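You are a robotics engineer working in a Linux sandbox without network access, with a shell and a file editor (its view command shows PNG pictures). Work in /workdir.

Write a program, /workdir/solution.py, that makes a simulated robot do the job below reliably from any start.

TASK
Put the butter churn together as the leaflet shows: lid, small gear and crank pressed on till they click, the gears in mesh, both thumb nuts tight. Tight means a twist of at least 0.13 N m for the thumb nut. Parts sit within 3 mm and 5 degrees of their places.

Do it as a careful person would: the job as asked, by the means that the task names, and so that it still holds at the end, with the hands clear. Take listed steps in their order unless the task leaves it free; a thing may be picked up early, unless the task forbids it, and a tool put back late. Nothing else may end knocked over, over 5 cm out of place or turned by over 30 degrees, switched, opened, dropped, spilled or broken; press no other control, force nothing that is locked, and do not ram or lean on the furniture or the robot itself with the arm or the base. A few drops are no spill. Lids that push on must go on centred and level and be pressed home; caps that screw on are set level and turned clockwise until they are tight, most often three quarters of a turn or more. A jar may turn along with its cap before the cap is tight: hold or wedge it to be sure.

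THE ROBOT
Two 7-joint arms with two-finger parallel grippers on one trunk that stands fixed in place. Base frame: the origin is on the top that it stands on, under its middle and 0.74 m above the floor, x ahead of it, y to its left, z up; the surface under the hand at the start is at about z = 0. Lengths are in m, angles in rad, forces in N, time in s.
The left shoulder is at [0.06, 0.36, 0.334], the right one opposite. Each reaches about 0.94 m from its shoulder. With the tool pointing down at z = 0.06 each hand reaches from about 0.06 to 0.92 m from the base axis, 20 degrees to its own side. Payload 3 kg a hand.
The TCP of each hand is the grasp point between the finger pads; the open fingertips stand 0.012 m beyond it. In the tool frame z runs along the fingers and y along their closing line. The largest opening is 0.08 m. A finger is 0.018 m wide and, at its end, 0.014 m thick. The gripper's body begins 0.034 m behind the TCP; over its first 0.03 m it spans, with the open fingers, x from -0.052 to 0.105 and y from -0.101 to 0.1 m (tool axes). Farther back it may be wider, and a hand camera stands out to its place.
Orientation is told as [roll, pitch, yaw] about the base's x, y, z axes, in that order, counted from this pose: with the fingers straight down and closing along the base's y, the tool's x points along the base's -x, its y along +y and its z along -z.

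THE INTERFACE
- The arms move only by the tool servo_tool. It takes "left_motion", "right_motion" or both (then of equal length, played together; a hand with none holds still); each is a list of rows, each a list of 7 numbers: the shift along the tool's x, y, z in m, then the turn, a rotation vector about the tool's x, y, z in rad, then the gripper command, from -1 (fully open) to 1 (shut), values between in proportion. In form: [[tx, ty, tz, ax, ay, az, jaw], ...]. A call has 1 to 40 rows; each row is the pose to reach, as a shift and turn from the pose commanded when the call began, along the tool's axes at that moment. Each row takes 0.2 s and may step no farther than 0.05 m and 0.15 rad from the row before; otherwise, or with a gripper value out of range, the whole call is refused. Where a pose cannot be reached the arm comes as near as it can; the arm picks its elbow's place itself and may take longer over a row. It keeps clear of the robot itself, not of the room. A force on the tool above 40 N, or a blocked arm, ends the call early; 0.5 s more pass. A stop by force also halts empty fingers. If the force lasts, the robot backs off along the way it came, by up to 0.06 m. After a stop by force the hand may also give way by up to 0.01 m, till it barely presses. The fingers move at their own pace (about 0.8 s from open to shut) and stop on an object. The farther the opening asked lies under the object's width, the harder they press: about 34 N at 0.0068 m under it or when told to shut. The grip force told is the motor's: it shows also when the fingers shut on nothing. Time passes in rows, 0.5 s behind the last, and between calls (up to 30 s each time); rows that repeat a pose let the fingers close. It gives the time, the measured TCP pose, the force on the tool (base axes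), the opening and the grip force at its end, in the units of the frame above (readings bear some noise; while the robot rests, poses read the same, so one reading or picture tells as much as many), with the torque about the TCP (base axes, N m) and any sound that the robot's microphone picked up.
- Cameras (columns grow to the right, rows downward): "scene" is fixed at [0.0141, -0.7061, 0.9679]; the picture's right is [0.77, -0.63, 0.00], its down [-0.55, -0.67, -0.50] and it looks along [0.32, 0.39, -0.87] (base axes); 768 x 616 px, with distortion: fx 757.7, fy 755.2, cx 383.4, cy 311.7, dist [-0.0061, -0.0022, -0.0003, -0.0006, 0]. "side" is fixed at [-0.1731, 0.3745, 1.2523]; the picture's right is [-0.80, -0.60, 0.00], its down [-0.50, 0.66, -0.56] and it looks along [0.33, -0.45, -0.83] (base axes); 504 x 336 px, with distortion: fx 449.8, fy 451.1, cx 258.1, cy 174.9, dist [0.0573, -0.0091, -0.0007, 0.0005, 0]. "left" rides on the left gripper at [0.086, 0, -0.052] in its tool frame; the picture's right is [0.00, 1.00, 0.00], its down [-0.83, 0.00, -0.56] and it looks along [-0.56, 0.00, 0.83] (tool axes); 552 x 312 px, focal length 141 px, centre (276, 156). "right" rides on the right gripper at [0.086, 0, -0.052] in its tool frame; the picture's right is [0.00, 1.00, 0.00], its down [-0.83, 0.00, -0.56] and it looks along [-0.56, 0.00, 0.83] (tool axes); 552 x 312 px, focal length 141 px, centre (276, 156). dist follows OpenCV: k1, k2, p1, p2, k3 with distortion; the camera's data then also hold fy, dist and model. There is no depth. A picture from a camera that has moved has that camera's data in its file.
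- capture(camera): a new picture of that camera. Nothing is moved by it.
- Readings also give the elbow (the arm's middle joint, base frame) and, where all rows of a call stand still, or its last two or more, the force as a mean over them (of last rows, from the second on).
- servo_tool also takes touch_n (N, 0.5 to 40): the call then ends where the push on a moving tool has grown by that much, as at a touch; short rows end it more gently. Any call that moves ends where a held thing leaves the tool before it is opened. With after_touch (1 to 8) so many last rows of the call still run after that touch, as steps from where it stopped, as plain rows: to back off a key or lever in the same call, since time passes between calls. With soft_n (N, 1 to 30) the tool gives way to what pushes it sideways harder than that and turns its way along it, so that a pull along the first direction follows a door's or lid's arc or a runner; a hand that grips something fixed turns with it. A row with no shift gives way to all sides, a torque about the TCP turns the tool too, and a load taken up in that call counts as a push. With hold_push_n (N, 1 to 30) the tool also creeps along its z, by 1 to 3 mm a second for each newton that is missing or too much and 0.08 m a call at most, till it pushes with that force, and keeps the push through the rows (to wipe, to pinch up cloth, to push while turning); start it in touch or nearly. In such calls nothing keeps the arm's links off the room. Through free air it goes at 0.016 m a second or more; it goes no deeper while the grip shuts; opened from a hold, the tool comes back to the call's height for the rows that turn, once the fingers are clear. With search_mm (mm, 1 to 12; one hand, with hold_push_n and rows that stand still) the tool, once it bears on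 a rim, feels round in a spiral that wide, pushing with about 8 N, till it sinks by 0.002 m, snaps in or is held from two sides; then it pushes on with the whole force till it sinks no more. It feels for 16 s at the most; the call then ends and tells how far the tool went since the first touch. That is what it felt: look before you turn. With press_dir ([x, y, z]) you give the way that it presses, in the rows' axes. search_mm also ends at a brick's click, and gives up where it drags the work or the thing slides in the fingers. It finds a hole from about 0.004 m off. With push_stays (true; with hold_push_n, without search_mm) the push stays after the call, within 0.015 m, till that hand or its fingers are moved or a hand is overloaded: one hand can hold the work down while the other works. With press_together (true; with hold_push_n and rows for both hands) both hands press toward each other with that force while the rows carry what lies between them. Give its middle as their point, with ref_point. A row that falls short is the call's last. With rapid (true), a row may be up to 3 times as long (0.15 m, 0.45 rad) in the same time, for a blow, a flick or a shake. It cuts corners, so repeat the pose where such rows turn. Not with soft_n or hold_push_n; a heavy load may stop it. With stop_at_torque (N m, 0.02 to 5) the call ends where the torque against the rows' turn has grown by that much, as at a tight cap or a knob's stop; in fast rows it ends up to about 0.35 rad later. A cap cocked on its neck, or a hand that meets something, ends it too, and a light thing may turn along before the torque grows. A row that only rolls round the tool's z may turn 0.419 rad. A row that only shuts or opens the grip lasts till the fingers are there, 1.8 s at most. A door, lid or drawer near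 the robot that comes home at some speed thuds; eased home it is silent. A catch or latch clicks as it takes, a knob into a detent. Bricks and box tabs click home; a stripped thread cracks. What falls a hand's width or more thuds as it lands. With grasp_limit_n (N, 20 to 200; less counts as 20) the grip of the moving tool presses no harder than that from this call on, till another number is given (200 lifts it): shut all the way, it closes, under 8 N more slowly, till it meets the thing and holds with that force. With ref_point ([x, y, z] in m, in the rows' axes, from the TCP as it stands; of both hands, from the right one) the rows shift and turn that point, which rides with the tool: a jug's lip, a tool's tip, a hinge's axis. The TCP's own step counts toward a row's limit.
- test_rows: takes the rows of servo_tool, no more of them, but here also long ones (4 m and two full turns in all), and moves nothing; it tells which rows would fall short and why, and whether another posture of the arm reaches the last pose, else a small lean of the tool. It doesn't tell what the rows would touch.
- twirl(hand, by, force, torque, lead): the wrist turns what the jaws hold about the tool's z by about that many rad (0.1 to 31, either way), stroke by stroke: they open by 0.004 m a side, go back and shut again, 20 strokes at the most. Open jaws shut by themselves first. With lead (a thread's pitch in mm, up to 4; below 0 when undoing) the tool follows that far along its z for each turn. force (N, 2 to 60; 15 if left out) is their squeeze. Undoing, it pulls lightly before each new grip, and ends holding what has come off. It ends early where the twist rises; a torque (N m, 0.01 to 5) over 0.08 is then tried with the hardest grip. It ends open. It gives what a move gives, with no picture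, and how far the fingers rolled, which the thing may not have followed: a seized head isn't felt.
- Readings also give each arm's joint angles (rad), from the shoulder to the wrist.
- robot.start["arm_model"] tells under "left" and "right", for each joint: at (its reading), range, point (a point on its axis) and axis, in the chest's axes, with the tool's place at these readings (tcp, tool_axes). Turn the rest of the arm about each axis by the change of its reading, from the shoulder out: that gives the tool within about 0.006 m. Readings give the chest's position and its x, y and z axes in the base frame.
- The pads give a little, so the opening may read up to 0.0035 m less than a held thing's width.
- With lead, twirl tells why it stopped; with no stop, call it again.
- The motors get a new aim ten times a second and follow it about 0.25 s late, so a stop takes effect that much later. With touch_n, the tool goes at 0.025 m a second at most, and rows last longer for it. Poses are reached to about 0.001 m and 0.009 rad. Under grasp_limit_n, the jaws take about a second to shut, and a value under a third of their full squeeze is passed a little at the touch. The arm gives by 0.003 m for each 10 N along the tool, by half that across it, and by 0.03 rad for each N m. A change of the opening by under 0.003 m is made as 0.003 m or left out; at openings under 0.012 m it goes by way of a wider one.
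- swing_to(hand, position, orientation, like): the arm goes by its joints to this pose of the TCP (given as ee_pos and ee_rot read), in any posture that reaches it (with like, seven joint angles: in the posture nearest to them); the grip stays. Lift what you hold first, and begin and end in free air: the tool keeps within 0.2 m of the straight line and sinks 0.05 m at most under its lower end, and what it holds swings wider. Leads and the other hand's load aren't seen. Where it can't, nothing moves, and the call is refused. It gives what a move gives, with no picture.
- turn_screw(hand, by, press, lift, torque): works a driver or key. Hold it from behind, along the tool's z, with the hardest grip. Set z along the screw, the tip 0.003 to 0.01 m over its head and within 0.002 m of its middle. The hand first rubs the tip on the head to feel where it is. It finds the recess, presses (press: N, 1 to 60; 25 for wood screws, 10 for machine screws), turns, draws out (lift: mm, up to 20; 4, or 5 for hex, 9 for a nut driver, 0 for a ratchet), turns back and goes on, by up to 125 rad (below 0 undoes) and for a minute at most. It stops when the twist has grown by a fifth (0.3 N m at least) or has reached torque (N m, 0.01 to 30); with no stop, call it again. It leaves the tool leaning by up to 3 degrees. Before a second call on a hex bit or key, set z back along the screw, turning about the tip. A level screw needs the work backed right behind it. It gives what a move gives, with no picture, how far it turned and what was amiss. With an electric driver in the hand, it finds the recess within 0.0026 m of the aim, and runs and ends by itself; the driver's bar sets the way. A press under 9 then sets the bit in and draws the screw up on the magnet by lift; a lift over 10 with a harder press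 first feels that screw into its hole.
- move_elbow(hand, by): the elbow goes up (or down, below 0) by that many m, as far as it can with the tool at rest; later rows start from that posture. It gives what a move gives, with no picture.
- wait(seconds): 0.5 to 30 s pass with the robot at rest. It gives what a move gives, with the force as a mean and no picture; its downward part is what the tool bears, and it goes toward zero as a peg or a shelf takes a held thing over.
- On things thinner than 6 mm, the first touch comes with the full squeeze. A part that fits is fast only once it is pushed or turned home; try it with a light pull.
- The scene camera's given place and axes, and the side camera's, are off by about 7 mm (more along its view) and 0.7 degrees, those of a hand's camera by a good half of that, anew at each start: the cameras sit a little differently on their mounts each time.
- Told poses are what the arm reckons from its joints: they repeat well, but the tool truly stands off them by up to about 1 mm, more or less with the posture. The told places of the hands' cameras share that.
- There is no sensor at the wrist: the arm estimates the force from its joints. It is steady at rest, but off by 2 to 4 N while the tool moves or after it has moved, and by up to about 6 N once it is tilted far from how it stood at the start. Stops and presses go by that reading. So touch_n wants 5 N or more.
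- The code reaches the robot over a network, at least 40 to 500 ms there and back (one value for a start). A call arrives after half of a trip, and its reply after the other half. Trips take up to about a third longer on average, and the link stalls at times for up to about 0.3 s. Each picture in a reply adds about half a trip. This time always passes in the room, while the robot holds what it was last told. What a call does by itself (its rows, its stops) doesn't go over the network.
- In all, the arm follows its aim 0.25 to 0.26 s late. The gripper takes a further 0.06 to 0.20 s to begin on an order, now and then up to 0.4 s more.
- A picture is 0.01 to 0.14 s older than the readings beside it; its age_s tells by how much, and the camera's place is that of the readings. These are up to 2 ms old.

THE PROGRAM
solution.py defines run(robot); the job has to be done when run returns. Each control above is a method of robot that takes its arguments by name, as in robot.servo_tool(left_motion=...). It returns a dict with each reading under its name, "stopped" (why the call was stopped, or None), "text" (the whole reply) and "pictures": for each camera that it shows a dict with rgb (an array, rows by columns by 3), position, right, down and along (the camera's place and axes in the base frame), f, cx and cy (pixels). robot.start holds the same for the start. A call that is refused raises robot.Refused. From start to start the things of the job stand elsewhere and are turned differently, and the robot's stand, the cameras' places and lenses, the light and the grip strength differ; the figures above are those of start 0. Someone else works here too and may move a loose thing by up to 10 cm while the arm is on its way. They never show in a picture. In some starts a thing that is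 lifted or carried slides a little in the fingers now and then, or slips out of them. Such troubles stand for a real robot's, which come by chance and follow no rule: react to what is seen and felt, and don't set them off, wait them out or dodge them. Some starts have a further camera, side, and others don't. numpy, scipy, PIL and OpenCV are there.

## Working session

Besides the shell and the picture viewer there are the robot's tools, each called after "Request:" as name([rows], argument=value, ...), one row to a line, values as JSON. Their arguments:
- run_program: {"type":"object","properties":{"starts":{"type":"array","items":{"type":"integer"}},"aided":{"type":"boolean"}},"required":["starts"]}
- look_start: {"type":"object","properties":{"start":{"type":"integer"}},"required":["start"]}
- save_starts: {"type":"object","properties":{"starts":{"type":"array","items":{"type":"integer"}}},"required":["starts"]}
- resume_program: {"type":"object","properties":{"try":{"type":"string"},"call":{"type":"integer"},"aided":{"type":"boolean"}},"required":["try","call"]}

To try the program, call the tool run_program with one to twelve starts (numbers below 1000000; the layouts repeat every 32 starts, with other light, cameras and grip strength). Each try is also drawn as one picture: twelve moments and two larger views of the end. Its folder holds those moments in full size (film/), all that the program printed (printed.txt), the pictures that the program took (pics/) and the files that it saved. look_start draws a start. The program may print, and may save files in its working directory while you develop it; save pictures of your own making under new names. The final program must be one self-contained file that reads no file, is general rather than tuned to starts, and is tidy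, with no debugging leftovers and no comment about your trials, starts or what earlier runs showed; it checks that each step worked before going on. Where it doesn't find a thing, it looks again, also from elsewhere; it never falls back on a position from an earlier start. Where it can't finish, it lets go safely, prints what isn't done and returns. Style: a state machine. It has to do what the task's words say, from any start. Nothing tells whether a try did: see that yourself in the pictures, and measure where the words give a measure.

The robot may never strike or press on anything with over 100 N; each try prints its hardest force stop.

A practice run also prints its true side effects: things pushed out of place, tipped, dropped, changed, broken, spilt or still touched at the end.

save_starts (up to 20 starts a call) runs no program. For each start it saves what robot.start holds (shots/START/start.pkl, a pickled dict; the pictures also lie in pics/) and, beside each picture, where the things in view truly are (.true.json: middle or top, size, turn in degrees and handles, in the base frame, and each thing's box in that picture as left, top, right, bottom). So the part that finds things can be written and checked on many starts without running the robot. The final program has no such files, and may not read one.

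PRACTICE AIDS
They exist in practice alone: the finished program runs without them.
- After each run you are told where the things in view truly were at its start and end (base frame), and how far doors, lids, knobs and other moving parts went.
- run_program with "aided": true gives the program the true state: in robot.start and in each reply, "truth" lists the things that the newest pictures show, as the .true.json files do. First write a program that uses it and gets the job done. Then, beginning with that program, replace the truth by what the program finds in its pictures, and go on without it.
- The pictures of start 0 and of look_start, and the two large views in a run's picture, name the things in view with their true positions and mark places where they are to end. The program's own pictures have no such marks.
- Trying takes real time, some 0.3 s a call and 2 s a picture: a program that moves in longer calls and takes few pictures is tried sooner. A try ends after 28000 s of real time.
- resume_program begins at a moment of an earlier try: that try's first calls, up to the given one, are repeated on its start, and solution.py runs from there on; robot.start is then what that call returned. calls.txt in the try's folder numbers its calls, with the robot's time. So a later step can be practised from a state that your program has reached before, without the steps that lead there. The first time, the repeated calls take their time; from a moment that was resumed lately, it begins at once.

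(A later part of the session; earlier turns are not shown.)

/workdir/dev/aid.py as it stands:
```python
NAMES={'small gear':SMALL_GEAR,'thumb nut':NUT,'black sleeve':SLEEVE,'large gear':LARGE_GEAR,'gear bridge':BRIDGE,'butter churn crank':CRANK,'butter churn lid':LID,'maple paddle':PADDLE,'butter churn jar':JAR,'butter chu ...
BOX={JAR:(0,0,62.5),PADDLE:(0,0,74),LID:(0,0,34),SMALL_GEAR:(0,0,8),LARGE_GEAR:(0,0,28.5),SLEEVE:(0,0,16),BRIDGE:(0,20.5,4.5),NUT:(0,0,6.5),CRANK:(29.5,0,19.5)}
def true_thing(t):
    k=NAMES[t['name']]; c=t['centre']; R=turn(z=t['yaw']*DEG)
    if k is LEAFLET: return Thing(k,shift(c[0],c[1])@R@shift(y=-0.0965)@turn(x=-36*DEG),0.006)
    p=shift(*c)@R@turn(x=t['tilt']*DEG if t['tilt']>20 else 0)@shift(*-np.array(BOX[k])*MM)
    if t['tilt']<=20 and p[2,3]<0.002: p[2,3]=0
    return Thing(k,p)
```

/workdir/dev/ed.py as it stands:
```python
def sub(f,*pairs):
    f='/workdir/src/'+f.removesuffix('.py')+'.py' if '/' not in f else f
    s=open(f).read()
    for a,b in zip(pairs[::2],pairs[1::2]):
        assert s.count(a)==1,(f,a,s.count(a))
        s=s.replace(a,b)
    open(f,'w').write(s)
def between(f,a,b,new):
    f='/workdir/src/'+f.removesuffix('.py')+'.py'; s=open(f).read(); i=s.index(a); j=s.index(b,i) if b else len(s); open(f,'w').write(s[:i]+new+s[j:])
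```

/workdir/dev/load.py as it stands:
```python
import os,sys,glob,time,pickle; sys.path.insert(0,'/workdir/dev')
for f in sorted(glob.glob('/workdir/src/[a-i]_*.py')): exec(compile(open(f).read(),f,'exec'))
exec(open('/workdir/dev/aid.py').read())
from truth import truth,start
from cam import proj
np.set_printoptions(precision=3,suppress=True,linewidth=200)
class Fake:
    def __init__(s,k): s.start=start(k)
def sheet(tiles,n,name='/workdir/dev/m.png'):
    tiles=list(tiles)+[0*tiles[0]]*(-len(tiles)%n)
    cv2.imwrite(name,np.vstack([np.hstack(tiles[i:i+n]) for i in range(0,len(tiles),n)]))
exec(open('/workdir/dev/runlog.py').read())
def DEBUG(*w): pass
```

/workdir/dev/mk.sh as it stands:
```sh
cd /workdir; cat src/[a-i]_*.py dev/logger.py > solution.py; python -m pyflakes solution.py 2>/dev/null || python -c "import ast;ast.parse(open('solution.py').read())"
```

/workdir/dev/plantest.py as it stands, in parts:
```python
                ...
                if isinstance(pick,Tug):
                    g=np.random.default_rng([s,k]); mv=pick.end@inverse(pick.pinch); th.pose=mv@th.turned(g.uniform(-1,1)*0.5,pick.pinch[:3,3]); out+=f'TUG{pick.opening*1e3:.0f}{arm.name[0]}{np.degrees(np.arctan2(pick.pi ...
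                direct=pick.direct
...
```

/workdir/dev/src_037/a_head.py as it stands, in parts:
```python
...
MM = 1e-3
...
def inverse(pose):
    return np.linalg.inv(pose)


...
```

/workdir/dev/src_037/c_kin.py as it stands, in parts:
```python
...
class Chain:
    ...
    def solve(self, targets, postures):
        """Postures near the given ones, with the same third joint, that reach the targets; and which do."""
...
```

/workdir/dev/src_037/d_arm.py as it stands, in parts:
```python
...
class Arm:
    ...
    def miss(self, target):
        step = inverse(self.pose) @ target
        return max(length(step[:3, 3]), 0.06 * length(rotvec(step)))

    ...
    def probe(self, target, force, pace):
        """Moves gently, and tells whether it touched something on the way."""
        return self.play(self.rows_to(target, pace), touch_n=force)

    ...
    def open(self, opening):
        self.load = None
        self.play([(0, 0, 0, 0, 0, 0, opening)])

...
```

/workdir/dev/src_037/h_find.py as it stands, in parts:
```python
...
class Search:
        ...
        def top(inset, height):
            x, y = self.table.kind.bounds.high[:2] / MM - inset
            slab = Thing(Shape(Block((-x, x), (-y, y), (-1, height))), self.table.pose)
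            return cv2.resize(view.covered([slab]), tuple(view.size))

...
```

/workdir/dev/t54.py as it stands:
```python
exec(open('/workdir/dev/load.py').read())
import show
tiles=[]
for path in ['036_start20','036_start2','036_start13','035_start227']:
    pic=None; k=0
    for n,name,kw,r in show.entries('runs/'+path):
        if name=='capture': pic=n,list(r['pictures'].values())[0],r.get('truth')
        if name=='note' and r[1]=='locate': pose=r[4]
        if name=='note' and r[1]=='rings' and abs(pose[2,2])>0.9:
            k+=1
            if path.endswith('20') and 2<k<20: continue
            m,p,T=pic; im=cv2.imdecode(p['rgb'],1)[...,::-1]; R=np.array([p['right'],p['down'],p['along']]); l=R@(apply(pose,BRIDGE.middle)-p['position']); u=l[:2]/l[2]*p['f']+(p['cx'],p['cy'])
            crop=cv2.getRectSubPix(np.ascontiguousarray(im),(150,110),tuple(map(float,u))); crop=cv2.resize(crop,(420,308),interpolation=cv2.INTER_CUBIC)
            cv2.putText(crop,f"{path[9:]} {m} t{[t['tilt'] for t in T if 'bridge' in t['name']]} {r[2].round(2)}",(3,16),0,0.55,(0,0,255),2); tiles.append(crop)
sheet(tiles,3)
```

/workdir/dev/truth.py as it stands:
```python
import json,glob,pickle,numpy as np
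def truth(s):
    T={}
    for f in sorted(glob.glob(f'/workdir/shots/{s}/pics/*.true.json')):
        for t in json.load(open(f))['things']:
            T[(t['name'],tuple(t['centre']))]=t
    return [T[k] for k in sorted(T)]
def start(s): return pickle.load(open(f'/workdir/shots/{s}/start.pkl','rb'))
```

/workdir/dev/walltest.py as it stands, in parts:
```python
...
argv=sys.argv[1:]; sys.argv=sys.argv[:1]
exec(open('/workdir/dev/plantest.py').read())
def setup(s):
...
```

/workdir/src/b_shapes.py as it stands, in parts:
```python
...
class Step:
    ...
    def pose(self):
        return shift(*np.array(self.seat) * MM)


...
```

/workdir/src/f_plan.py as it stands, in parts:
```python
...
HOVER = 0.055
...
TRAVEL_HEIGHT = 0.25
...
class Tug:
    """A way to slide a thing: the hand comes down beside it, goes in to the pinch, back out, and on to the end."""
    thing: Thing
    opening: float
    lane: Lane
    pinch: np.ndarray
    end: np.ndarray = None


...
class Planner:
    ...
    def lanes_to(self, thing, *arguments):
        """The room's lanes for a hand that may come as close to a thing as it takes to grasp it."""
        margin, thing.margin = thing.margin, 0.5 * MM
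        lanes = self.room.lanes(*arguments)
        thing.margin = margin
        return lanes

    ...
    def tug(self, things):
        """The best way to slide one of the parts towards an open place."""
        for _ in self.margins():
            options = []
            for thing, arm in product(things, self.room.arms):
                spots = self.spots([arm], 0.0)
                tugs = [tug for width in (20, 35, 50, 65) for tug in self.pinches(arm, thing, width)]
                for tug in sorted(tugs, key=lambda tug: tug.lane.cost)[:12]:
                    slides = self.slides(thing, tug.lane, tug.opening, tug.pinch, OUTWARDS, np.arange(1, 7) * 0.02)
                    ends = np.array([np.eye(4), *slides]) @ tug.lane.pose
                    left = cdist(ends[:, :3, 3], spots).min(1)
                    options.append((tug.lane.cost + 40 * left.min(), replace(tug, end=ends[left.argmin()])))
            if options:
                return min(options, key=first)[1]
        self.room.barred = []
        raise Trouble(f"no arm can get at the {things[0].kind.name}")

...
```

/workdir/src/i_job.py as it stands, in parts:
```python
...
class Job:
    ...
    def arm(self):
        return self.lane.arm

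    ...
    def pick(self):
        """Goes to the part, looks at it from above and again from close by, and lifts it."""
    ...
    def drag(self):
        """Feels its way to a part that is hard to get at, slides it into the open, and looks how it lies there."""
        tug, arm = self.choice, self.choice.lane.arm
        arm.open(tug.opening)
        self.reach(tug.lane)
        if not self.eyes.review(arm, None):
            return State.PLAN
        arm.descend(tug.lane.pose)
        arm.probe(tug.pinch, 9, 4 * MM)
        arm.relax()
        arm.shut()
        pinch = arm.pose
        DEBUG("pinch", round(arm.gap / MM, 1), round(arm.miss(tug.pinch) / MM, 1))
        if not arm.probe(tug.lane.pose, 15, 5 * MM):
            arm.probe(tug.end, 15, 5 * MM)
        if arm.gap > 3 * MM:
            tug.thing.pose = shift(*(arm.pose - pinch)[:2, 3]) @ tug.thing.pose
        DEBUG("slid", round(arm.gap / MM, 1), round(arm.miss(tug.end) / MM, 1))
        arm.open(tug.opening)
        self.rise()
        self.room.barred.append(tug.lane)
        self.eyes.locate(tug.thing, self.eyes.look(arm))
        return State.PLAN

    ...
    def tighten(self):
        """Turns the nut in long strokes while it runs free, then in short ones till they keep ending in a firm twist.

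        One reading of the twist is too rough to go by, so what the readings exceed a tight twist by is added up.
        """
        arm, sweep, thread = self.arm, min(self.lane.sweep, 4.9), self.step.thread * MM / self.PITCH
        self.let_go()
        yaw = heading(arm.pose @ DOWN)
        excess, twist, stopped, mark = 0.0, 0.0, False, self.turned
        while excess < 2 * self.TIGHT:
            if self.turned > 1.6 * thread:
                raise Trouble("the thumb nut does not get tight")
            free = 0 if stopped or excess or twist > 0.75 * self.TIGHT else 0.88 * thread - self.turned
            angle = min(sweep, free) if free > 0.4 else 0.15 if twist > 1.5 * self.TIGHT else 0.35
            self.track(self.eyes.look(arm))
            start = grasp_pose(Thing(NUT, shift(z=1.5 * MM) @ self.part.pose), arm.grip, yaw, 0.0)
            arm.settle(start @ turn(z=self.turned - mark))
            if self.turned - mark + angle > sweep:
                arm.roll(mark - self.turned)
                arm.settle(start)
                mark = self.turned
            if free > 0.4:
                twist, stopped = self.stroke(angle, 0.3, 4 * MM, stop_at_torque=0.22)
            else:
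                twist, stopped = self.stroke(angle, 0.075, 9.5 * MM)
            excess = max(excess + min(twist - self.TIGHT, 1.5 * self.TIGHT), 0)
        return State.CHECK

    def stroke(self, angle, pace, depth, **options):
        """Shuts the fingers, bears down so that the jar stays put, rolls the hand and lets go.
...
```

View /workdir/runs/039_start303/film.png

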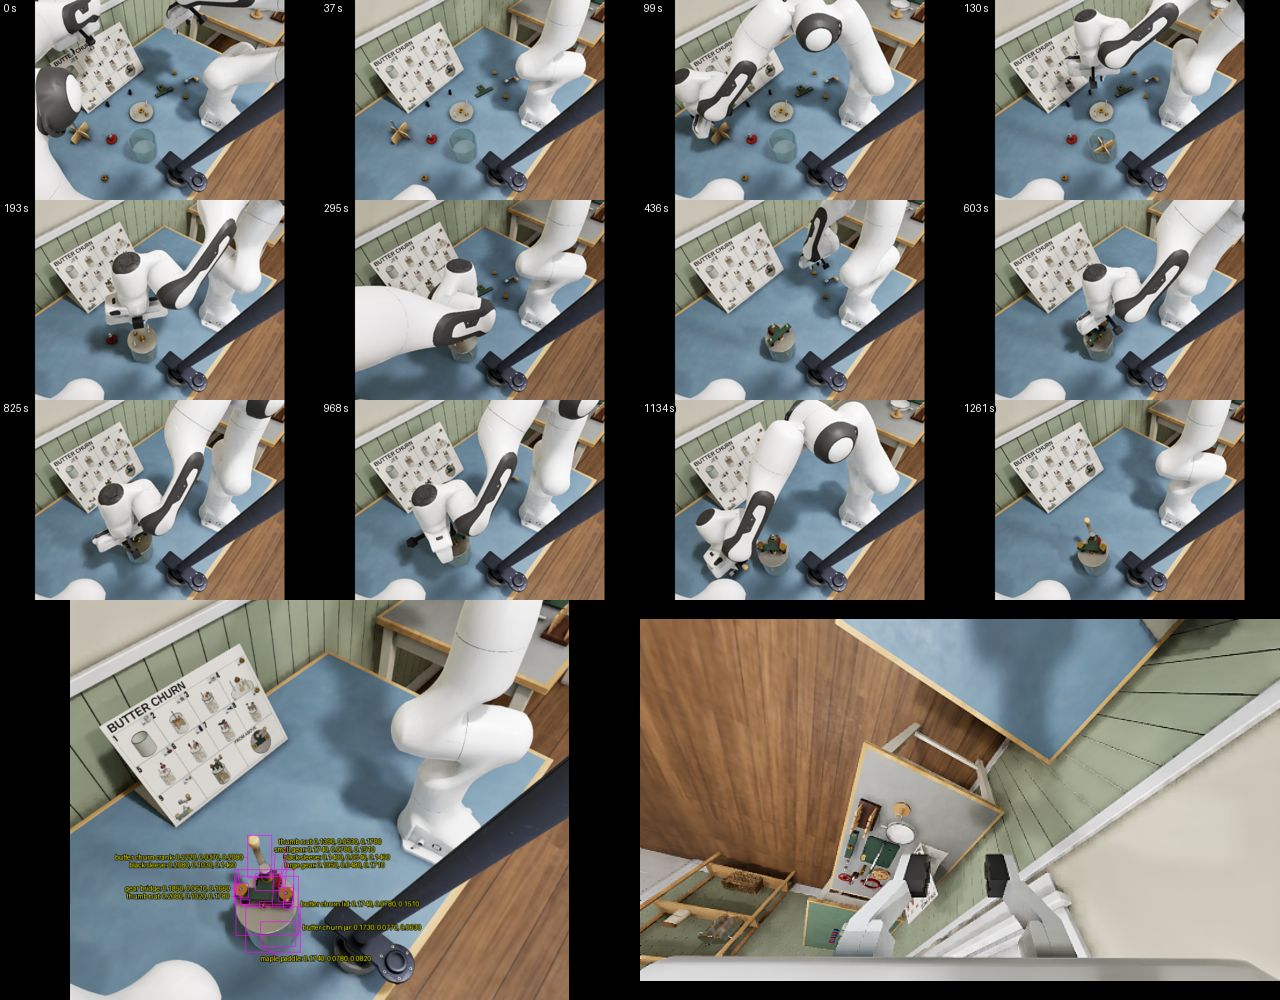

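```bash
cd /workdir; cat dev/t34.py; for r in 034 035 037; do for d in runs/${r}_start*; do echo $d; python dev/show.py $d "track" 0 2000 | tr -d '\n' | grep -o "track [A-Za-z]* \[[^]]*\] [-0-9.]*" | awk '{printf "%s ", $NF}' | cut -c1-400; echo; done; done
```

```text
import sys,glob,numpy as np
sys.path.insert(0,'/workdir/dev')
from show import entries
w=lambda a:(a+180)%360-180
for path in sorted(sum([glob.glob('runs/'+p+'*') for p in sys.argv[1].split(',')],[])):
    rows=[]; prev=None; free=[]
    for n,name,kw,r in entries(path):
        if name=='note':
            if r[1]=='state':
                if rows and r[2]!='TIGHTEN':
                    tw=[x[1] for x in rows[:-4]]
                    print(path[-8:],s,'free',np.round([np.mean(tw),np.std(tw),np.max(tw)],2) if tw else '', '|'.join(f' {a} tw{b} nut{c} jar{d} F{e} g{f} ' for a,b,c,d,e,f in rows[-int(sys.argv[2]):])); rows=[]
                st=r[2]
            if r[1]=='push': F=r[2]
            if r[1]=='stroke':
                if cur and prev: rows.append((r[2],r[4],round(w(cur[0]-cur[1]-prev[0]+prev[1])),round(w(cur[1]-prev[1])),F,gf))
                prev=cur
        elif name!='capture':
            s='left' if 'left_motion' in kw or kw.get('hand')=='left' else 'right'
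            p=np.array(r[s+'_ee_pos']); T=r.get('truth') or []
            if r[s+'_grip_force']>5: gf=round(r[s+'_grip_force'])
            nut=[t for t in T if t['name']=='thumb nut' and np.linalg.norm(t['centre']-p)<0.03]; br=[t for t in T if t['name']=='gear bridge']
            cur=(nut[0]['yaw'],br[0]['yaw']) if nut and br else None
runs/034_start172
7.0 108.3 107.0 107.5 107.8 107.2 108.3 108.7 108.6 109.4 109.0 108.7 109.4 109.1 108.8 109.2 109.5 109.2 109.1 108.8 108.6 109.0 109.1 108.9 108.9 109.0 109.2 109.0 108.3 108.1 107.0 105.7 105.6 105.7 105.4 105.1 105.4 105.9 106.7 106.8 106.9 107.2 107.3 108.2 108.4 108.0 108.4 108.4 108.3 108.5 108.1 108.4 108.5 108.6 108.5 102.6 91.8 83.9 75.6 60.9 61.0 

runs/034_start193
-7.0 -58.5 -58.7 -59.4 -58.8 -58.4 -58.8 -58.4 -58.9 -59.2 -58.8 -60.3 -60.5 -60.6 -61.1 -61.2 -61.2 -65.7 -66.3 -68.0 -69.1 -69.8 -70.4 -73.0 -73.7 -73.3 -72.4 -74.1 -73.8 -74.3 -72.7 -74.0 -74.9 -74.8 -74.4 -75.1 -74.3 -76.0 -76.8 -75.8 -76.3 -76.6 -77.9 -77.6 -82.3 -89.1 -96.6 -104.3 -115.1 -120.3 -131.8 -132.2 -133.6 -134.5 -134.8 -134.7 -136.0 -137.7 -138.5 -139.3 -140.5 -140.9 -141.8 -142.7 

runs/034_start214
-3.0 125.6 125.5 124.1 120.6 120.9 121.8 122.4 119.5 116.7 114.5 111.7 107.6 103.9 100.4 96.5 98.1 98.5 97.9 97.3 96.2 93.9 93.1 91.6 91.2 90.7 90.9 91.5 88.2 84.7 83.7 79.8 69.2 62.2 62.2 62.0 63.0 63.2 64.5 65.7 66.8 68.9 70.5 72.0 72.8 73.7 73.6 73.7 73.5 73.5 73.6 74.0 73.7 74.1 74.5 74.0 

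runs/034_start224
7.0 -56.9 -59.2 -58.7 -58.1 -58.0 -58.3 -58.4 -58.2 -58.0 -58.4 -58.0 -61.9 -60.5 -60.6 -62.1 -61.2 -62.0 -63.1 -64.1 -64.6 -64.5 -64.7 -64.8 -64.9 -65.3 -67.5 -73.6 -77.8 -78.3 -78.5 -78.2 -77.9 -77.1 -77.1 -76.1 -74.6 -74.8 -74.1 -74.1 -73.7 -73.3 -73.6 -73.7 -74.1 -74.3 -74.7 -74.9 -76.6 

runs/035_start227
0.0 -113.8 -115.2 -118.6 -118.2 -119.1 -119.2 -118.5 -119.2 -119.4 -120.5 -121.2 -120.9 -120.6 -124.1 -124.5 -125.8 -124.6 -125.1 -124.3 -125.0 -125.1 -124.9 -125.3 -125.3 -125.4 -125.4 -125.1 -125.5 -125.6 -125.9 -126.2 -126.2 -126.7 -127.0 -126.7 -126.9 -126.7 -126.2 -125.7 -126.0 -125.9 -125.8 -125.8 -125.2 -125.0 -124.6 -124.2 -124.3 -123.3 -123.0 -122.0 -121.5 -121.5 -121.0 -119.7 -118.8 -118

runs/035_start229
0.0 99.6 98.1 99.1 99.2 99.0 99.4 98.5 99.1 99.8 98.0 97.6 98.2 98.7 100.5 99.5 98.8 100.1 99.4 99.6 99.6 99.6 99.2 99.8 99.8 99.7 99.9 100.1 100.5 101.2 101.3 100.7 100.4 100.1 100.3 100.5 100.9 100.7 100.9 101.2 101.7 101.8 101.6 101.5 102.7 103.0 103.9 103.5 103.7 104.3 104.0 105.1 104.7 104.9 104.6 104.8 104.3 104.0 104.2 103.6 104.4 104.9 105.5 105.2 104.7 103.4 102.5 103.0 102.7 101.0 

runs/035_start232
5.0 -58.6 -59.3 -59.5 -58.7 -58.9 -59.0 -59.3 -59.4 -59.5 -60.3 -61.1 -61.7 -62.9 -64.3 -65.3 -65.9 -66.2 -66.7 -67.9 -68.6 -69.8 -70.0 -70.1 -70.5 -70.4 -70.2 -70.6 -70.5 -72.6 -74.3 -75.4 -77.4 -78.6 -77.6 -77.3 -75.9 -74.5 -74.1 -73.3 -72.2 -71.3 -70.9 -70.3 -70.5 -70.9 -71.2 -71.7 -72.2 -72.1 -71.8 -73.0 -73.5 -74.6 -75.4 -75.8 -75.6 

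runs/035_start243
-3.0 -87.8 -88.2 -87.0 -87.3 -87.6 -108.3 -108.0 -108.3 -108.1 -109.0 -109.2 -112.2 -112.9 -109.8 -111.9 -112.2 -112.0 -109.6 -110.7 -113.1 -112.2 -112.6 -111.7 -111.8 -111.4 -111.0 -111.4 -111.9 -111.8 -111.7 -110.9 -110.1 -109.1 -108.9 -110.9 -122.7 -125.3 -130.8 -130.8 -136.6 -136.9 -137.3 -137.1 -137.3 -138.1 -138.6 -139.5 -139.9 -141.0 -141.8 -142.7 -143.0 -143.3 -143.8 -144.2 -145.9 -145.7 -

runs/035_start246
-2.0 125.2 125.1 124.4 125.2 125.3 124.9 125.7 127.1 126.9 125.8 126.3 126.7 126.4 126.3 126.8 126.9 126.2 125.8 126.3 125.9 126.0 125.9 125.2 125.7 125.7 125.3 123.9 122.4 120.0 120.0 118.8 119.5 119.0 116.1 117.2 117.7 117.9 117.6 117.7 117.1 117.0 116.6 116.5 116.3 116.4 116.6 118.1 118.2 117.8 117.3 116.0 115.9 

runs/035_start249
-5.0 -26.3 -40.9 -38.7 -38.4 -38.5 -38.7 -39.2 -39.2 -40.0 -40.8 -41.0 -41.7 -43.1 -43.9 -45.4 -44.7 -44.6 -44.5 -44.9 -46.0 -46.3 -47.3 -47.4 -47.6 -47.5 -47.6 -47.8 -47.9 -48.0 -52.3 -57.6 -61.5 -63.9 -66.4 -67.6 -67.0 -67.5 -66.7 -66.8 -65.6 -65.8 -66.2 -65.8 -65.6 -64.7 -65.3 -65.2 -64.6 -63.6 -63.2 -63.1 -62.5 -61.7 -61.2 -60.8 -60.8 -61.3 -61.4 -61.6 -61.3 -61.4 -62.3 -63.2 -65.5 -64.4 

runs/037_start230
-7.0 -117.2 -116.7 -117.4 -117.0 -117.2 -117.2 -117.6 -117.5 -117.1 -117.2 -116.5 -116.2 -116.0 -115.1 -114.0 -111.7 -112.1 -112.6 -112.8 -111.7 -111.7 -112.4 -113.7 -111.1 -111.0 -110.7 -110.2 -110.5 -110.1 -109.0 -108.8 -108.7 -109.4 -109.0 -108.7 -108.0 -109.9 -116.3 -124.4 -137.1 -137.4 -137.3 -138.0 -138.7 -139.4 -140.0 -140.3 -140.3 -140.7 -141.1 -141.3 -142.9 -145.0 -146.4 -146.9 -147.7 -14

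runs/037_start236
2.0 92.6 

runs/037_start237
-5.0 126.4 126.8 127.1 126.2 126.8 126.1 126.5 127.1 126.1 125.7 125.2 124.8 124.4 123.9 123.6 122.8 122.0 121.5 120.5 118.9 119.5 119.7 120.9 122.1 122.5 122.6 122.4 121.5 121.1 120.0 118.5 118.5 117.4 117.5 116.6 116.7 116.2 116.2 114.7 115.2 116.3 118.3 119.3 119.9 120.7 121.5 121.5 122.4 123.7 123.8 123.0 122.5 122.2 121.9 121.8 121.5 121.5 121.7 

runs/037_start250
5.0 -38.3 -36.4 -36.1 -36.7 -37.0 -37.1 -36.2 -38.0 -39.7 -40.7 -41.7 -42.7 -44.0 -44.3 -46.4 -47.2 -48.8 -49.7 -53.2 -56.2 -58.1 -58.9 -58.8 -59.9 -60.0 -60.3 -61.8 -61.0 -60.3 -61.7 -62.9 -62.9 -63.1 -63.0 -64.0 -64.9 -65.4 -66.2 -66.1 -67.7 -69.2 -71.6 -77.9 -77.3 -79.4 -77.6 -75.6 -76.3 -74.6 -75.0 -73.8 -72.5 -72.5 -71.5 -70.4 -68.8 -67.5 -66.5 -64.9 -64.1 -62.8 -61.5 -60.7 -58.9 -58.0 -57.7 

runs/037_start252
3.0 -94.0 -95.8 -95.0 -94.5 -95.2 -95.3 -94.7 -95.0 -94.9 -94.9 -94.5 -94.6 -94.1 -94.5 -94.6 -95.2 -94.0 -92.6 -92.7 -92.6 -92.1 -92.1 -91.8 -91.6 -91.5 -91.4 -91.4 -91.8 -97.8 -98.1 -98.1 -97.8 -98.1 -98.8 -99.0 -98.8 -99.0 -98.9 -98.5 -99.0 -98.4 -98.1 -97.9 -97.5 -97.5 -97.1 -97.5 -97.0 -96.7 -95.8 -96.1 -96.9 -97.2 

runs/037_start253
-5.0 -66.2 -66.0 -66.0 -65.2 -65.8 -65.7 -66.3 -66.6 -65.8 -65.8 -65.8 -65.4 -65.6 -65.6 -65.3 -65.6 -65.3 -64.4 -63.7 -62.8 -61.7 -62.5 -62.4 -62.5 -62.1 -62.1 -63.4 -65.3 -71.3 -71.9 -72.4 -72.5 -72.4 -74.6 -74.5 -74.5 -74.6 -74.6 -75.3 -76.2 -76.4 -77.0 -77.4 -77.6 -77.2 -77.3 -79.1 -78.3 -79.1 -79.9 -80.5 -81.3 -81.5 -81.9 -82.4 -82.8 -82.8 -82.9 
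```

```bash
cd /workdir; cat dev/t53.py; export OMP_NUM_THREADS=1; timeout 500 python dev/t53.py 2>&1 | cut -c1-200 | tail -70
```

```text
exec(open('/workdir/dev/load.py').read())
import show
np.set_printoptions(precision=0,suppress=True,linewidth=220)
TB=pickle.load(open('/workdir/dev/tables.pkl','rb')); edges=[]; highs=[]
for path in sorted(sum([glob.glob('runs/'+p+'*') for p in sys.argv[1].split(',')],[])):
    if not os.path.exists(path+'/log.pkl'): continue
    k=int(path.split('start')[1]); cx,cy,yaw,hx,hy=TB[k%32]; P=inverse(shift(cx,cy)@turn(z=yaw))
    edge=lambda p:np.minimum(hx-np.abs(apply(P,p)[...,0]),hy-np.abs(apply(P,p)[...,1]))
    A={n:Arm(Fake(k%32),n) for n in('left','right')}; last={}; pend=None; near=[]
    for n,name,kw,r in show.entries(path):
        if name=='note' or not isinstance(r,dict): continue
        if pend and name=='wait':
            pend[-1]=True
        if pend and pend[-1] and r.get('truth') and n>pend[0]+4:
            old={t['name']+str(i):t for i,t in enumerate(pend[2])}
            mv=[t for t in r['truth'] if t['name']==pend[3] and t['centre'][2]<0.1]
            mv=[t for t in mv if all(np.linalg.norm(np.array(t['centre'])-o['centre'])>0.004 for o in pend[2] if o['name']==pend[3])]
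            if mv: print(path[5:],pend[0],pend[4],pend[3],'tcp',pend[1]*1e3,'edge %.0f'%(edge(pend[1])*1e3),'-> moved %.0f'%(length((mv[0]['centre']-pend[1])[:2])*1e3),'edge %.0f'%(edge(np.array(mv[0]['centre']))*1e3),'tilt',mv[0].get('tilt')); pend=None
        if name in('capture','wait'): continue
        s='left' if 'left_motion' in kw or kw.get('hand')=='left' else 'right'; q=np.array(r[s+'_joint angles']); p=np.array(r[s+'_ee_pos'])
        held=r[s+'_grip_force']>10 and r[s+'_finger_gap']>0.004
        if r['stopped'] and 'held thing left' in r['stopped'] and s in last and last[s][2]:
            T=last[s][2]; pend=[n,p,T,min(T,key=lambda t:length(np.array(t['centre'])-last[s][3]))['name'],name[:5],False]
        if name=='swing_to' and held and s in last:
            w=A[s].chain.tool(np.linspace(last[s][0],q,12))[:,:3,3]; e=edge(w).min(); edges.append(e); highs.append(w[:,2].max())
            if e<0.1: near.append((n,round(e*1e3),round(w[:,2].max()*1e3)))
        last[s]=q,held,r.get('truth'),p
    if near: print(path[5:],'NEAR',near)
print(len(edges),np.percentile(edges,[1,5,10,25,50])*1e3,np.percentile(highs,[50,75,90,99])*1e3)
Traceback (most recent call last):
  File "/workdir/dev/t53.py", line 5, in <module>
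    for path in sorted(sum([glob.glob('runs/'+p+'*') for p in sys.argv[1].split(',')],[])):
                                                              ~~~~~~~~^^^
IndexError: list index out of range
```

```bash
cd /workdir; export OMP_NUM_THREADS=1; sed -e "s/'edge %.0f'%(edge(pend\[1\])\*1e3),/'jar %.0f'%(1e3*min([length((np.array(t['centre'])-pend[1])[:2]) for t in r['truth'] if 'jar' in t['name']],default=9)),/" -e "s/ and t\['centre'\]\[2\]<0.1\]/]/" -e "s/,'tilt',mv\[0\].get('tilt'))/,'z',mv[0]['centre'][2],'jar %.0f'%(1e3*min([length((np.array(t['centre'])-mv[0]['centre'])[:2]) for t in r['truth'] if 'jar' in t['name']],default=9)),'tilt',mv[0].get('tilt'))/" dev/t53.py > dev/t54.py; timeout 570 python dev/t54.py 02,03 2>&1 | grep -v NEAR | cut -c1-200 | tail -70; ls -d runs/02* runs/03* | wc -l
```

```text
034_start214 198 swing black sleeve tcp [ 518. -777.  250.] jar 654 -> moved 140 edge 28 z 0.008 jar 781 tilt 90
034_start214 615 servo thumb nut tcp [ 702. -419.  241.] jar 454 -> moved 188 edge 318 z 0.007 jar 398 tilt 180
034_start224 108 swing small gear tcp [306. -49. 263.] jar 218 -> moved 90 edge 408 z 0.011 jar 283 tilt 123
034_start224 808 servo butter churn crank tcp [ 236. -552.  179.] jar 298 -> moved 61 edge 209 z 0.012 jar 328 tilt 81
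035_start227 211 servo gear bridge tcp [ 314. -297.  174.] jar 174 -> moved 27 edge 275 z 0.005 jar 190 tilt 0
035_start227 504 servo thumb nut tcp [ 155. -185.  181.] jar 159 -> moved 7 edge 267 z 0.007 jar 163 tilt 0
035_start229 676 servo butter churn crank tcp [ 332. -223.  102.] jar 295 -> moved 41 edge 264 z 0.012 jar 293 tilt 81
035_start229 757 swing butter churn crank tcp [ 241. -114.  192.] jar 244 -> moved 30 edge 236 z 0.012 jar 239 tilt 81
035_start229 808 servo butter churn crank tcp [ 255. -157.  148.] jar 268 -> moved 27 edge 244 z 0.012 jar 242 tilt 81
035_start229 865 swing butter churn crank tcp [181. -82. 250.] jar 271 -> moved 101 edge 116 z 0.012 jar 356 tilt 81
035_start243 124 servo large gear tcp [151.  71. 180.] jar 269 -> moved 12 edge 224 z 0.029 jar 278 tilt 0
035_start243 615 servo thumb nut tcp [ 150. -111.  171.] jar 288 -> moved 47 edge 200 z 0.007 jar 306 tilt 180
035_start246 536 servo butter churn crank tcp [ 507. -494.  229.] jar 357 -> moved 152 edge 383 z 0.012 jar 275 tilt 81
035_start246 610 servo butter churn crank tcp [ 547. -783.  181.] jar 646 -> moved 13 edge 123 z 0.02 jar 652 tilt 0
035_start249 204 servo gear bridge tcp [ 317. -320.  140.] jar 216 -> moved 3 edge 344 z 0.244 jar 215 tilt 0
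035_start249 727 servo butter churn crank tcp [ 627. -607.  264.] jar 611 -> moved 57 edge 225 z 0.02 jar 557 tilt 0
037_start236 100 servo small gear tcp [490. 400. 174.] jar 395 -> moved 37 edge 226 z 0.011 jar 429 tilt 125
037_start236 195 swing small gear tcp [494. 392. 250.] jar 389 -> moved 119 edge 168 z 0.011 jar 341 tilt 126
037_start252 82 servo butter churn lid tcp [ 406. -166.  140.] jar 233 -> moved 10 edge 341 z 0.034 jar 237 tilt 0
037_start252 144 servo butter churn lid tcp [ 403. -166.  148.] jar 231 -> moved 9 edge 341 z 0.034 jar 237 tilt 0
037_start252 313 servo black sleeve tcp [ 347. -179.   78.] jar 187 -> moved 1 edge 397 z 0.016 jar 188 tilt 0
869 [ 65. 103. 149. 223. 266.] [269. 288. 340. 397.]
91
```

```bash
cd /workdir; rm -rf dev/src_039; cp -r src dev/src_039; cat > /tmp/e3.py <<'EOF'
exec(open('/workdir/dev/ed.py').read())
sub('f_plan',
'''    """A way to slide a thing: the hand comes down beside it, goes in to the pinch, back out, and on to the end."""
''','''    """A way to slide a thing: the hand comes down beside it, goes in to the pinch, back out, and on to its exit."""
''',
'''    end: np.ndarray = None
''','''    exit: Lane = None
''',
'''                    ends = np.array([np.eye(4), *slides]) @ tug.lane.pose
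                    left = cdist(ends[:, :3, 3], spots).min(1)
                    options.append((tug.lane.cost + 40 * left.min(), replace(tug, end=ends[left.argmin()])))
''','''                    ends = np.array([np.eye(4), *slides]) @ tug.lane.pose
                    left = cdist(ends[:, :3, 3], spots).min(1)
                    options += [(tug.lane.cost + lane.cost + 40 * left[lane.index], replace(tug, exit=lane))
                                for lane in self.lanes_to(thing, arm, ends, tug.opening, HOVER, TRAVEL_HEIGHT)]
''')
sub('i_job',
'''            arm.probe(tug.end, 15, 5 * MM)
''','''            self.lane = tug.exit
            arm.probe(tug.exit.pose, 15, 5 * MM)
''',
'''arm.miss(tug.end)''','''arm.miss(tug.exit.pose)''',
'''        excess, twist, stopped, mark = 0.0, 0.0, False, self.turned
''','''        excess, twist, stopped, mark, firm = 0.0, 0.0, False, self.turned, []
''',
'''            excess = max(excess + min(twist - self.TIGHT, 1.5 * self.TIGHT), 0)
''','''            excess = max(excess + min(twist - self.TIGHT, 1.5 * self.TIGHT), 0)
            firm = firm + [twist] if excess else []
        print(f"A thumb nut is tight: its last {len(firm)} strokes ended at {np.mean(firm):.2f} N m on average.")
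''')
sub('/workdir/dev/plantest.py','mv=pick.end@inverse(pick.pinch)','mv=pick.exit.pose@inverse(pick.pinch)','arm.posture=arm.chain.solve((pick.end@inverse(pick.lane.pose)@pick.lane.top)[None],arm.posture)[0][0]','out+=f"top{pick.lane.top[2,3]:.2f},{pick.exit.top[2,3]:.2f} "; arm.posture=pick.exit.posture')
sub('/workdir/dev/walltest.py','mv=pick.end@','mv=pick.exit.pose@')
EOF
python /tmp/e3.py; export OMP_NUM_THREADS=1; (timeout 500 python dev/plantest.py 12 | cut -c1-400) & timeout 500 python dev/walltest.py 2 3 6 8 13 21 26 28 29 30; wait
```

```text
2 crank t81 leaf [ 0.55 -0.34]: TUG w48 r lean30 cl-1 [ -66. -128.]!0/5s PICK!0 8s
3 thumb nut t90 leaf [ 0.53 -0.07]: TUG w48 r lean-15 cl1 [ -12. -142.]!0/6s PICK!0 11s
6 sleeve t90 churn [ 0.19 -0.02]: TUG w62 r lean45 cl-13 [78. 69.]!0/2s PICK!0 7s
12: park [[0.53, 0.63, 0.62], [0.53, -0.63, 0.62]] padL SLIDE[-25.   7.] lidL smaL~(45,42:1) smaL larR sleR sleR~(15,12:0) sleR briL thuL[5.0] thuL~(-23,-26:1) thuL[5.0] TUG78l30[122. -78.]!0/12s top0.25,0.25 craL~(22,-37:23) craL  29s
8 thumb nut t180 churn [ 0.35 -0.18]: TUG w48 r lean-30 cl-10 [-129.   60.]!0/3s PICK!0 13s
13 crank t0 pedR [ 0.18 -0.34]: TUG w48 r lean45 cl14 [138. -44.]!0/4s PICK!0 9s
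21 large gear t0 pedL [0.12 0.27]: TUG w48 r lean60 cl-6 [  44. -138.]!0/8s PICK!0 17s
26 crank t81 churn [ 0.21 -0.3 ]: TUG w78 l lean45 cl3 [110.  85.]!0/4s PICK!3 18s
28 bridge t0 pedL [0.1  0.46]: TUG w62 l lean45 cl-2 [128.  -9.]!0/3s PICK!0 7s
29 crank t81 leaf [0.39 0.08]: TUG w78 l lean30 cl7 [ -73. -126.]!0/6s PICK!0 10s
30 small gear t124 leaf [ 0.53 -0.08]: TUG w48 l lean30 cl1 [-74. -74.]!0/6s PICK!0 11s
```

```bash
cd /workdir; bash dev/mk.sh
```

```text
(no output)
```

Request:
run_program(starts=[332,322,324,327,329,330], aided=true)

```text
start 332: the program ran to its end; ended at 1455 s after 765 calls; force stops 0; side effects: none; picture: runs/040_start332/film.png
truly, at the start (base frame, m): butter churn jar middle [0.397, 0.008, 0.063], turned -100.0 degrees; maple paddle middle [0.389, 0.42, 0.074], turned 13.0 degrees; large gear middle [0.416, 0.169, 0.029], turned 64.0 degrees; gear bridge middle [0.309, -0.171, 0.005], turned -86.0 degrees; black sleeve middle [0.494, -0.011, 0.016], turned -102.0 degrees; black sleeve middle [0.219, 0.093, 0.016], turned 57.0 degrees; butter churn lid middle [0.432, -0.156, 0.034], turned 96.0 degrees; small gear middle [0.279, 0.026, 0.008], turned 156.0 degrees; thumb nut middle [0.298, -0.286, 0.007], turned -154.0 degrees; thumb nut middle [0.398, -0.332, 0.007], turned 60.0 degrees; butter churn crank middle [0.162, -0.063, 0.012], turned 157.0 degrees; butter churn leaflet middle [0.629, 0.085, 0.133], turned -89.0 degrees
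truly, at the end (base frame, m): butter churn jar middle [0.336, 0.053, 0.063], turned -154.0 degrees; maple paddle middle [0.336, 0.053, 0.082], turned -55.0 degrees; large gear middle [0.313, 0.08, 0.171], turned 9.0 degrees; gear bridge middle [0.323, 0.069, 0.167], turned 42.0 degrees; black sleeve middle [0.305, 0.024, 0.146], turned -136.0 degrees; black sleeve middle [0.368, 0.081, 0.146], turned 13.0 degrees; butter churn lid middle [0.336, 0.053, 0.151], turned 42.0 degrees; small gear middle [0.336, 0.053, 0.151], turned 119.0 degrees; thumb nut middle [0.305, 0.025, 0.178], turned 77.0 degrees; thumb nut middle [0.367, 0.081, 0.178], turned -98.0 degrees; butter churn crank middle [0.34, 0.071, 0.208], turned -19.0 degrees
aim: the thumb nut is no longer held as it was taken
A thumb nut is tight: its last 3 strokes ended at 0.23 N m on average.
A thumb nut is tight: its last 2 strokes ended at 0.30 N m on average.
The butter churn is put together.
[calls 764 sim 1455 real 1935 cpu 237]

start 322: the program ran to its end; ended at 1072 s after 592 calls; force stops 0; side effects: none; picture: runs/040_start322/film.png
truly, at the start (base frame, m): butter churn jar middle [0.407, -0.254, 0.063], turned -91.0 degrees; maple paddle middle [0.473, -0.063, 0.074], turned -100.0 degrees; large gear middle [0.49, 0.085, 0.029], turned -143.0 degrees; gear bridge middle [0.231, -0.346, 0.005], turned -51.0 degrees; black sleeve middle [0.269, -0.03, 0.016], turned -109.0 degrees; black sleeve middle [0.271, 0.017, 0.016], turned -50.0 degrees; butter churn lid middle [0.218, -0.168, 0.034], turned 79.0 degrees; small gear middle [0.345, -0.106, 0.008], turned 160.0 degrees; thumb nut middle [0.333, -0.528, 0.007], turned -142.0 degrees; thumb nut middle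 [0.606, -0.459, 0.007], turned 58.0 degrees; butter churn crank middle [0.409, -0.423, 0.012], turned -116.0 degrees; butter churn leaflet middle [0.677, -0.182, 0.133], turned -90.0 degrees
truly, at the end (base frame, m): butter churn jar middle [0.453, -0.229, 0.063], turned -52.0 degrees; maple paddle middle [0.453, -0.229, 0.082], turned -100.0 degrees; large gear middle [0.43, -0.258, 0.171], turned -179.0 degrees; gear bridge middle [0.44, -0.245, 0.167], turned 143.0 degrees; black sleeve middle [0.42, -0.203, 0.146], turned -65.0 degrees; black sleeve middle [0.486, -0.254, 0.146], turned -4.0 degrees; butter churn lid middle [0.453, -0.229, 0.151], turned 142.0 degrees; small gear middle [0.453, -0.229, 0.151], turned 169.0 degrees; thumb nut middle [0.486, -0.255, 0.178], turned -39.0 degrees; thumb nut middle [0.42, -0.204, 0.178], turned -74.0 degrees; butter churn crank middle [0.407, -0.276, 0.208], turned -143.0 degrees
A thumb nut is tight: its last 2 strokes ended at 0.28 N m on average.
A thumb nut is tight: its last 3 strokes ended at 0.23 N m on average.
pick: the crank is no longer held as it was taken
The butter churn is put together.
[calls 592 sim 1072 real 1535 cpu 184]

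start 324: the program ran to its end; ended at 1211 s after 605 calls; force stops 0; side effects: none; picture: runs/040_start324/film.png
truly, at the start (base frame, m): butter churn jar middle [0.316, 0.016, 0.063], turned 24.0 degrees; maple paddle middle [0.291, -0.27, 0.074], turned 73.0 degrees; large gear middle [0.318, -0.159, 0.029], turned 169.0 degrees; gear bridge middle [0.434, -0.379, 0.005], turned -56.0 degrees; black sleeve middle [0.447, -0.278, 0.016], turned -31.0 degrees; black sleeve middle [0.393, -0.129, 0.016], turned 74.0 degrees; butter churn lid middle [0.502, -0.688, 0.034], turned -154.0 degrees; small gear middle [0.469, -0.16, 0.008], turned 54.0 degrees; thumb nut middle [0.465, -0.535, 0.007], turned -1.0 degrees; thumb nut middle [0.345, -0.447, 0.007], turned -84.0 degrees; butter churn crank middle [0.394, -0.543, 0.012], turned 129.0 degrees; butter churn leaflet middle [0.679, -0.202, 0.133], turned -88.0 degrees
truly, at the end (base frame, m): butter churn jar middle [0.323, 0.013, 0.063], turned -6.0 degrees; maple paddle middle [0.323, 0.014, 0.082], turned 15.0 degrees; large gear middle [0.355, -0.004, 0.171], turned 125.0 degrees; gear bridge middle [0.341, 0.004, 0.167], turned -118.0 degrees; black sleeve middle [0.342, 0.051, 0.146], turned -97.0 degrees; black sleeve middle [0.303, -0.023, 0.146], turned 15.0 degrees; butter churn lid middle [0.323, 0.013, 0.151], turned -117.0 degrees; small gear middle [0.323, 0.014, 0.151], turned 39.0 degrees; thumb nut middle [0.303, -0.024, 0.178], turned -132.0 degrees; thumb nut middle [0.342, 0.051, 0.178], turned 75.0 degrees; butter churn crank middle [0.356, -0.033, 0.208], turned -88.0 degrees
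A thumb nut is tight: its last 4 strokes ended at 0.24 N m on average.
A thumb nut is tight: its last 2 strokes ended at 0.29 N m on average.
The butter churn is put together.
[calls 605 sim 1211 real 1684 cpu 172]

start 327: the program ran to its end; ended at 1525 s after 791 calls; force stops 0; side effects: none; picture: runs/040_start327/film.png
truly, at the start (base frame, m): butter churn jar middle [0.261, -0.306, 0.063], turned 150.0 degrees; maple paddle middle [0.286, -0.081, 0.074], turned -132.0 degrees; large gear middle [0.145, -0.239, 0.029], turned -115.0 degrees; gear bridge middle [0.463, -0.36, 0.005], turned -51.0 degrees; black sleeve middle [0.151, 0.017, 0.016], turned -144.0 degrees; black sleeve middle [0.182, -0.016, 0.016], turned 170.0 degrees; butter churn lid middle [0.427, -0.158, 0.034], turned 46.0 degrees; small gear middle [0.314, 0.14, 0.008], turned -90.0 degrees; thumb nut middle [0.313, -0.43, 0.007], turned 47.0 degrees; thumb nut middle [0.383, -0.448, 0.007], turned 92.0 degrees; butter churn crank middle [0.665, -0.377, 0.012], turned 87.0 degrees; butter churn leaflet middle [0.561, -0.01, 0.133], turned -44.0 degrees
truly, at the end (base frame, m): butter churn jar middle [0.312, -0.321, 0.063], turned 96.0 degrees; maple paddle middle [0.313, -0.321, 0.082], turned -168.0 degrees; large gear middle [0.339, -0.345, 0.171], turned -140.0 degrees; gear bridge middle [0.327, -0.335, 0.166], turned -132.0 degrees; black sleeve middle [0.34, -0.289, 0.146], turned -148.0 degrees; black sleeve middle [0.284, -0.352, 0.146], turned 120.0 degrees; butter churn lid middle [0.312, -0.321, 0.151], turned -132.0 degrees; small gear middle [0.313, -0.321, 0.151], turned -134.0 degrees; thumb nut middle [0.34, -0.29, 0.178], turned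 102.0 degrees; thumb nut middle [0.284, -0.353, 0.178], turned 154.0 degrees; butter churn crank middle [0.33, -0.318, 0.209], turned 108.0 degrees
pick: the fingers did not close on the bridge
A thumb nut is tight: its last 6 strokes ended at 0.18 N m on average.
A thumb nut is tight: its last 4 strokes ended at 0.20 N m on average.
pick: the crank is no longer held as it was taken
The butter churn is put together.
[calls 791 sim 1525 real 1934 cpu 258]

start 329: the program ran to its end; ended at 1281 s after 644 calls; force stops 0; side effects: none; picture: runs/040_start329/film.png
truly, at the start (base frame, m): butter churn jar middle [0.426, -0.183, 0.063], turned 172.0 degrees; maple paddle middle [0.494, -0.01, 0.074], turned -91.0 degrees; large gear middle [0.318, 0.013, 0.029], turned -174.0 degrees; gear bridge middle [0.32, -0.36, 0.005], turned -90.0 degrees; black sleeve middle [0.356, -0.052, 0.016], turned 45.0 degrees; black sleeve middle [0.282, -0.116, 0.016], turned 131.0 degrees; butter churn lid middle [0.339, -0.601, 0.034], turned 4.0 degrees; small gear middle [0.288, -0.247, 0.008], turned -101.0 degrees; thumb nut middle [0.525, -0.608, 0.007], turned -50.0 degrees; thumb nut middle [0.181, -0.366, 0.007], turned -128.0 degrees; butter churn crank middle [0.395, -0.389, 0.012], turned -89.0 degrees; butter churn leaflet middle [0.663, -0.216, 0.133], turned -89.0 degrees
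truly, at the end (base frame, m): butter churn jar middle [0.438, -0.171, 0.063], turned 168.0 degrees; maple paddle middle [0.438, -0.171, 0.082], turned -100.0 degrees; large gear middle [0.403, -0.182, 0.171], turned -159.0 degrees; gear bridge middle [0.419, -0.177, 0.167], turned 108.0 degrees; black sleeve middle [0.451, -0.21, 0.146], turned 45.0 degrees; black sleeve middle [0.425, -0.131, 0.146], turned 128.0 degrees; butter churn lid middle [0.438, -0.171, 0.151], turned 108.0 degrees; small gear middle [0.438, -0.171, 0.151], turned -123.0 degrees; thumb nut middle [0.425, -0.131, 0.178], turned -145.0 degrees; thumb nut middle [0.451, -0.211, 0.178], turned -9.0 degrees; butter churn crank middle [0.38, -0.197, 0.209], turned -147.0 degrees
A thumb nut is tight: its last 3 strokes ended at 0.22 N m on average.
A thumb nut is tight: its last 2 strokes ended at 0.27 N m on average.
The butter churn is put together.
[calls 644 sim 1281 real 1756 cpu 169]

start 330: the program ran to its end; ended at 1371 s after 671 calls; force stops 0; side effects: none; picture: runs/040_start330/film.png
truly, at the start (base frame, m): butter churn jar middle [0.288, -0.206, 0.063], turned -132.0 degrees; maple paddle middle [0.454, -0.134, 0.074], turned -2.0 degrees; large gear middle [0.565, 0.18, 0.029], turned -24.0 degrees; gear bridge middle [0.349, -0.366, 0.005], turned -94.0 degrees; black sleeve middle [0.341, 0.025, 0.016], turned -54.0 degrees; black sleeve middle [0.456, 0.026, 0.016], turned 6.0 degrees; butter churn lid middle [0.501, -0.375, 0.034], turned -95.0 degrees; small gear middle [0.315, -0.067, 0.008], turned -142.0 degrees; thumb nut middle [0.557, -0.516, 0.007], turned -9.0 degrees; thumb nut middle [0.305, -0.552, 0.007], turned -57.0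 degrees; butter churn crank middle [0.258, -0.468, 0.012], turned 104.0 degrees; butter churn leaflet middle [0.692, -0.154, 0.133], turned -89.0 degrees
truly, at the end (base frame, m): butter churn jar middle [0.377, -0.253, 0.063], turned 130.0 degrees; maple paddle middle [0.378, -0.254, 0.082], turned -130.0 degrees; large gear middle [0.391, -0.287, 0.171], turned -131.0 degrees; gear bridge middle [0.386, -0.272, 0.166], turned -159.0 degrees; black sleeve middle [0.418, -0.238, 0.146], turned 177.0 degrees; black sleeve middle [0.339, -0.268, 0.146], turned -140.0 degrees; butter churn lid middle [0.378, -0.253, 0.151], turned -159.0 degrees; small gear middle [0.378, -0.254, 0.151], turned 70.0 degrees; thumb nut middle [0.339, -0.268, 0.178], turned 30.0 degrees; thumb nut middle [0.417, -0.238, 0.178], turned 166.0 degrees; butter churn crank middle [0.387, -0.316, 0.208], turned -99.0 degrees
A thumb nut is tight: its last 8 strokes ended at 0.17 N m on average.
A thumb nut is tight: its last 2 strokes ended at 0.29 N m on average.
The butter churn is put together.
[calls 671 sim 1371 real 1872 cpu 187]
```

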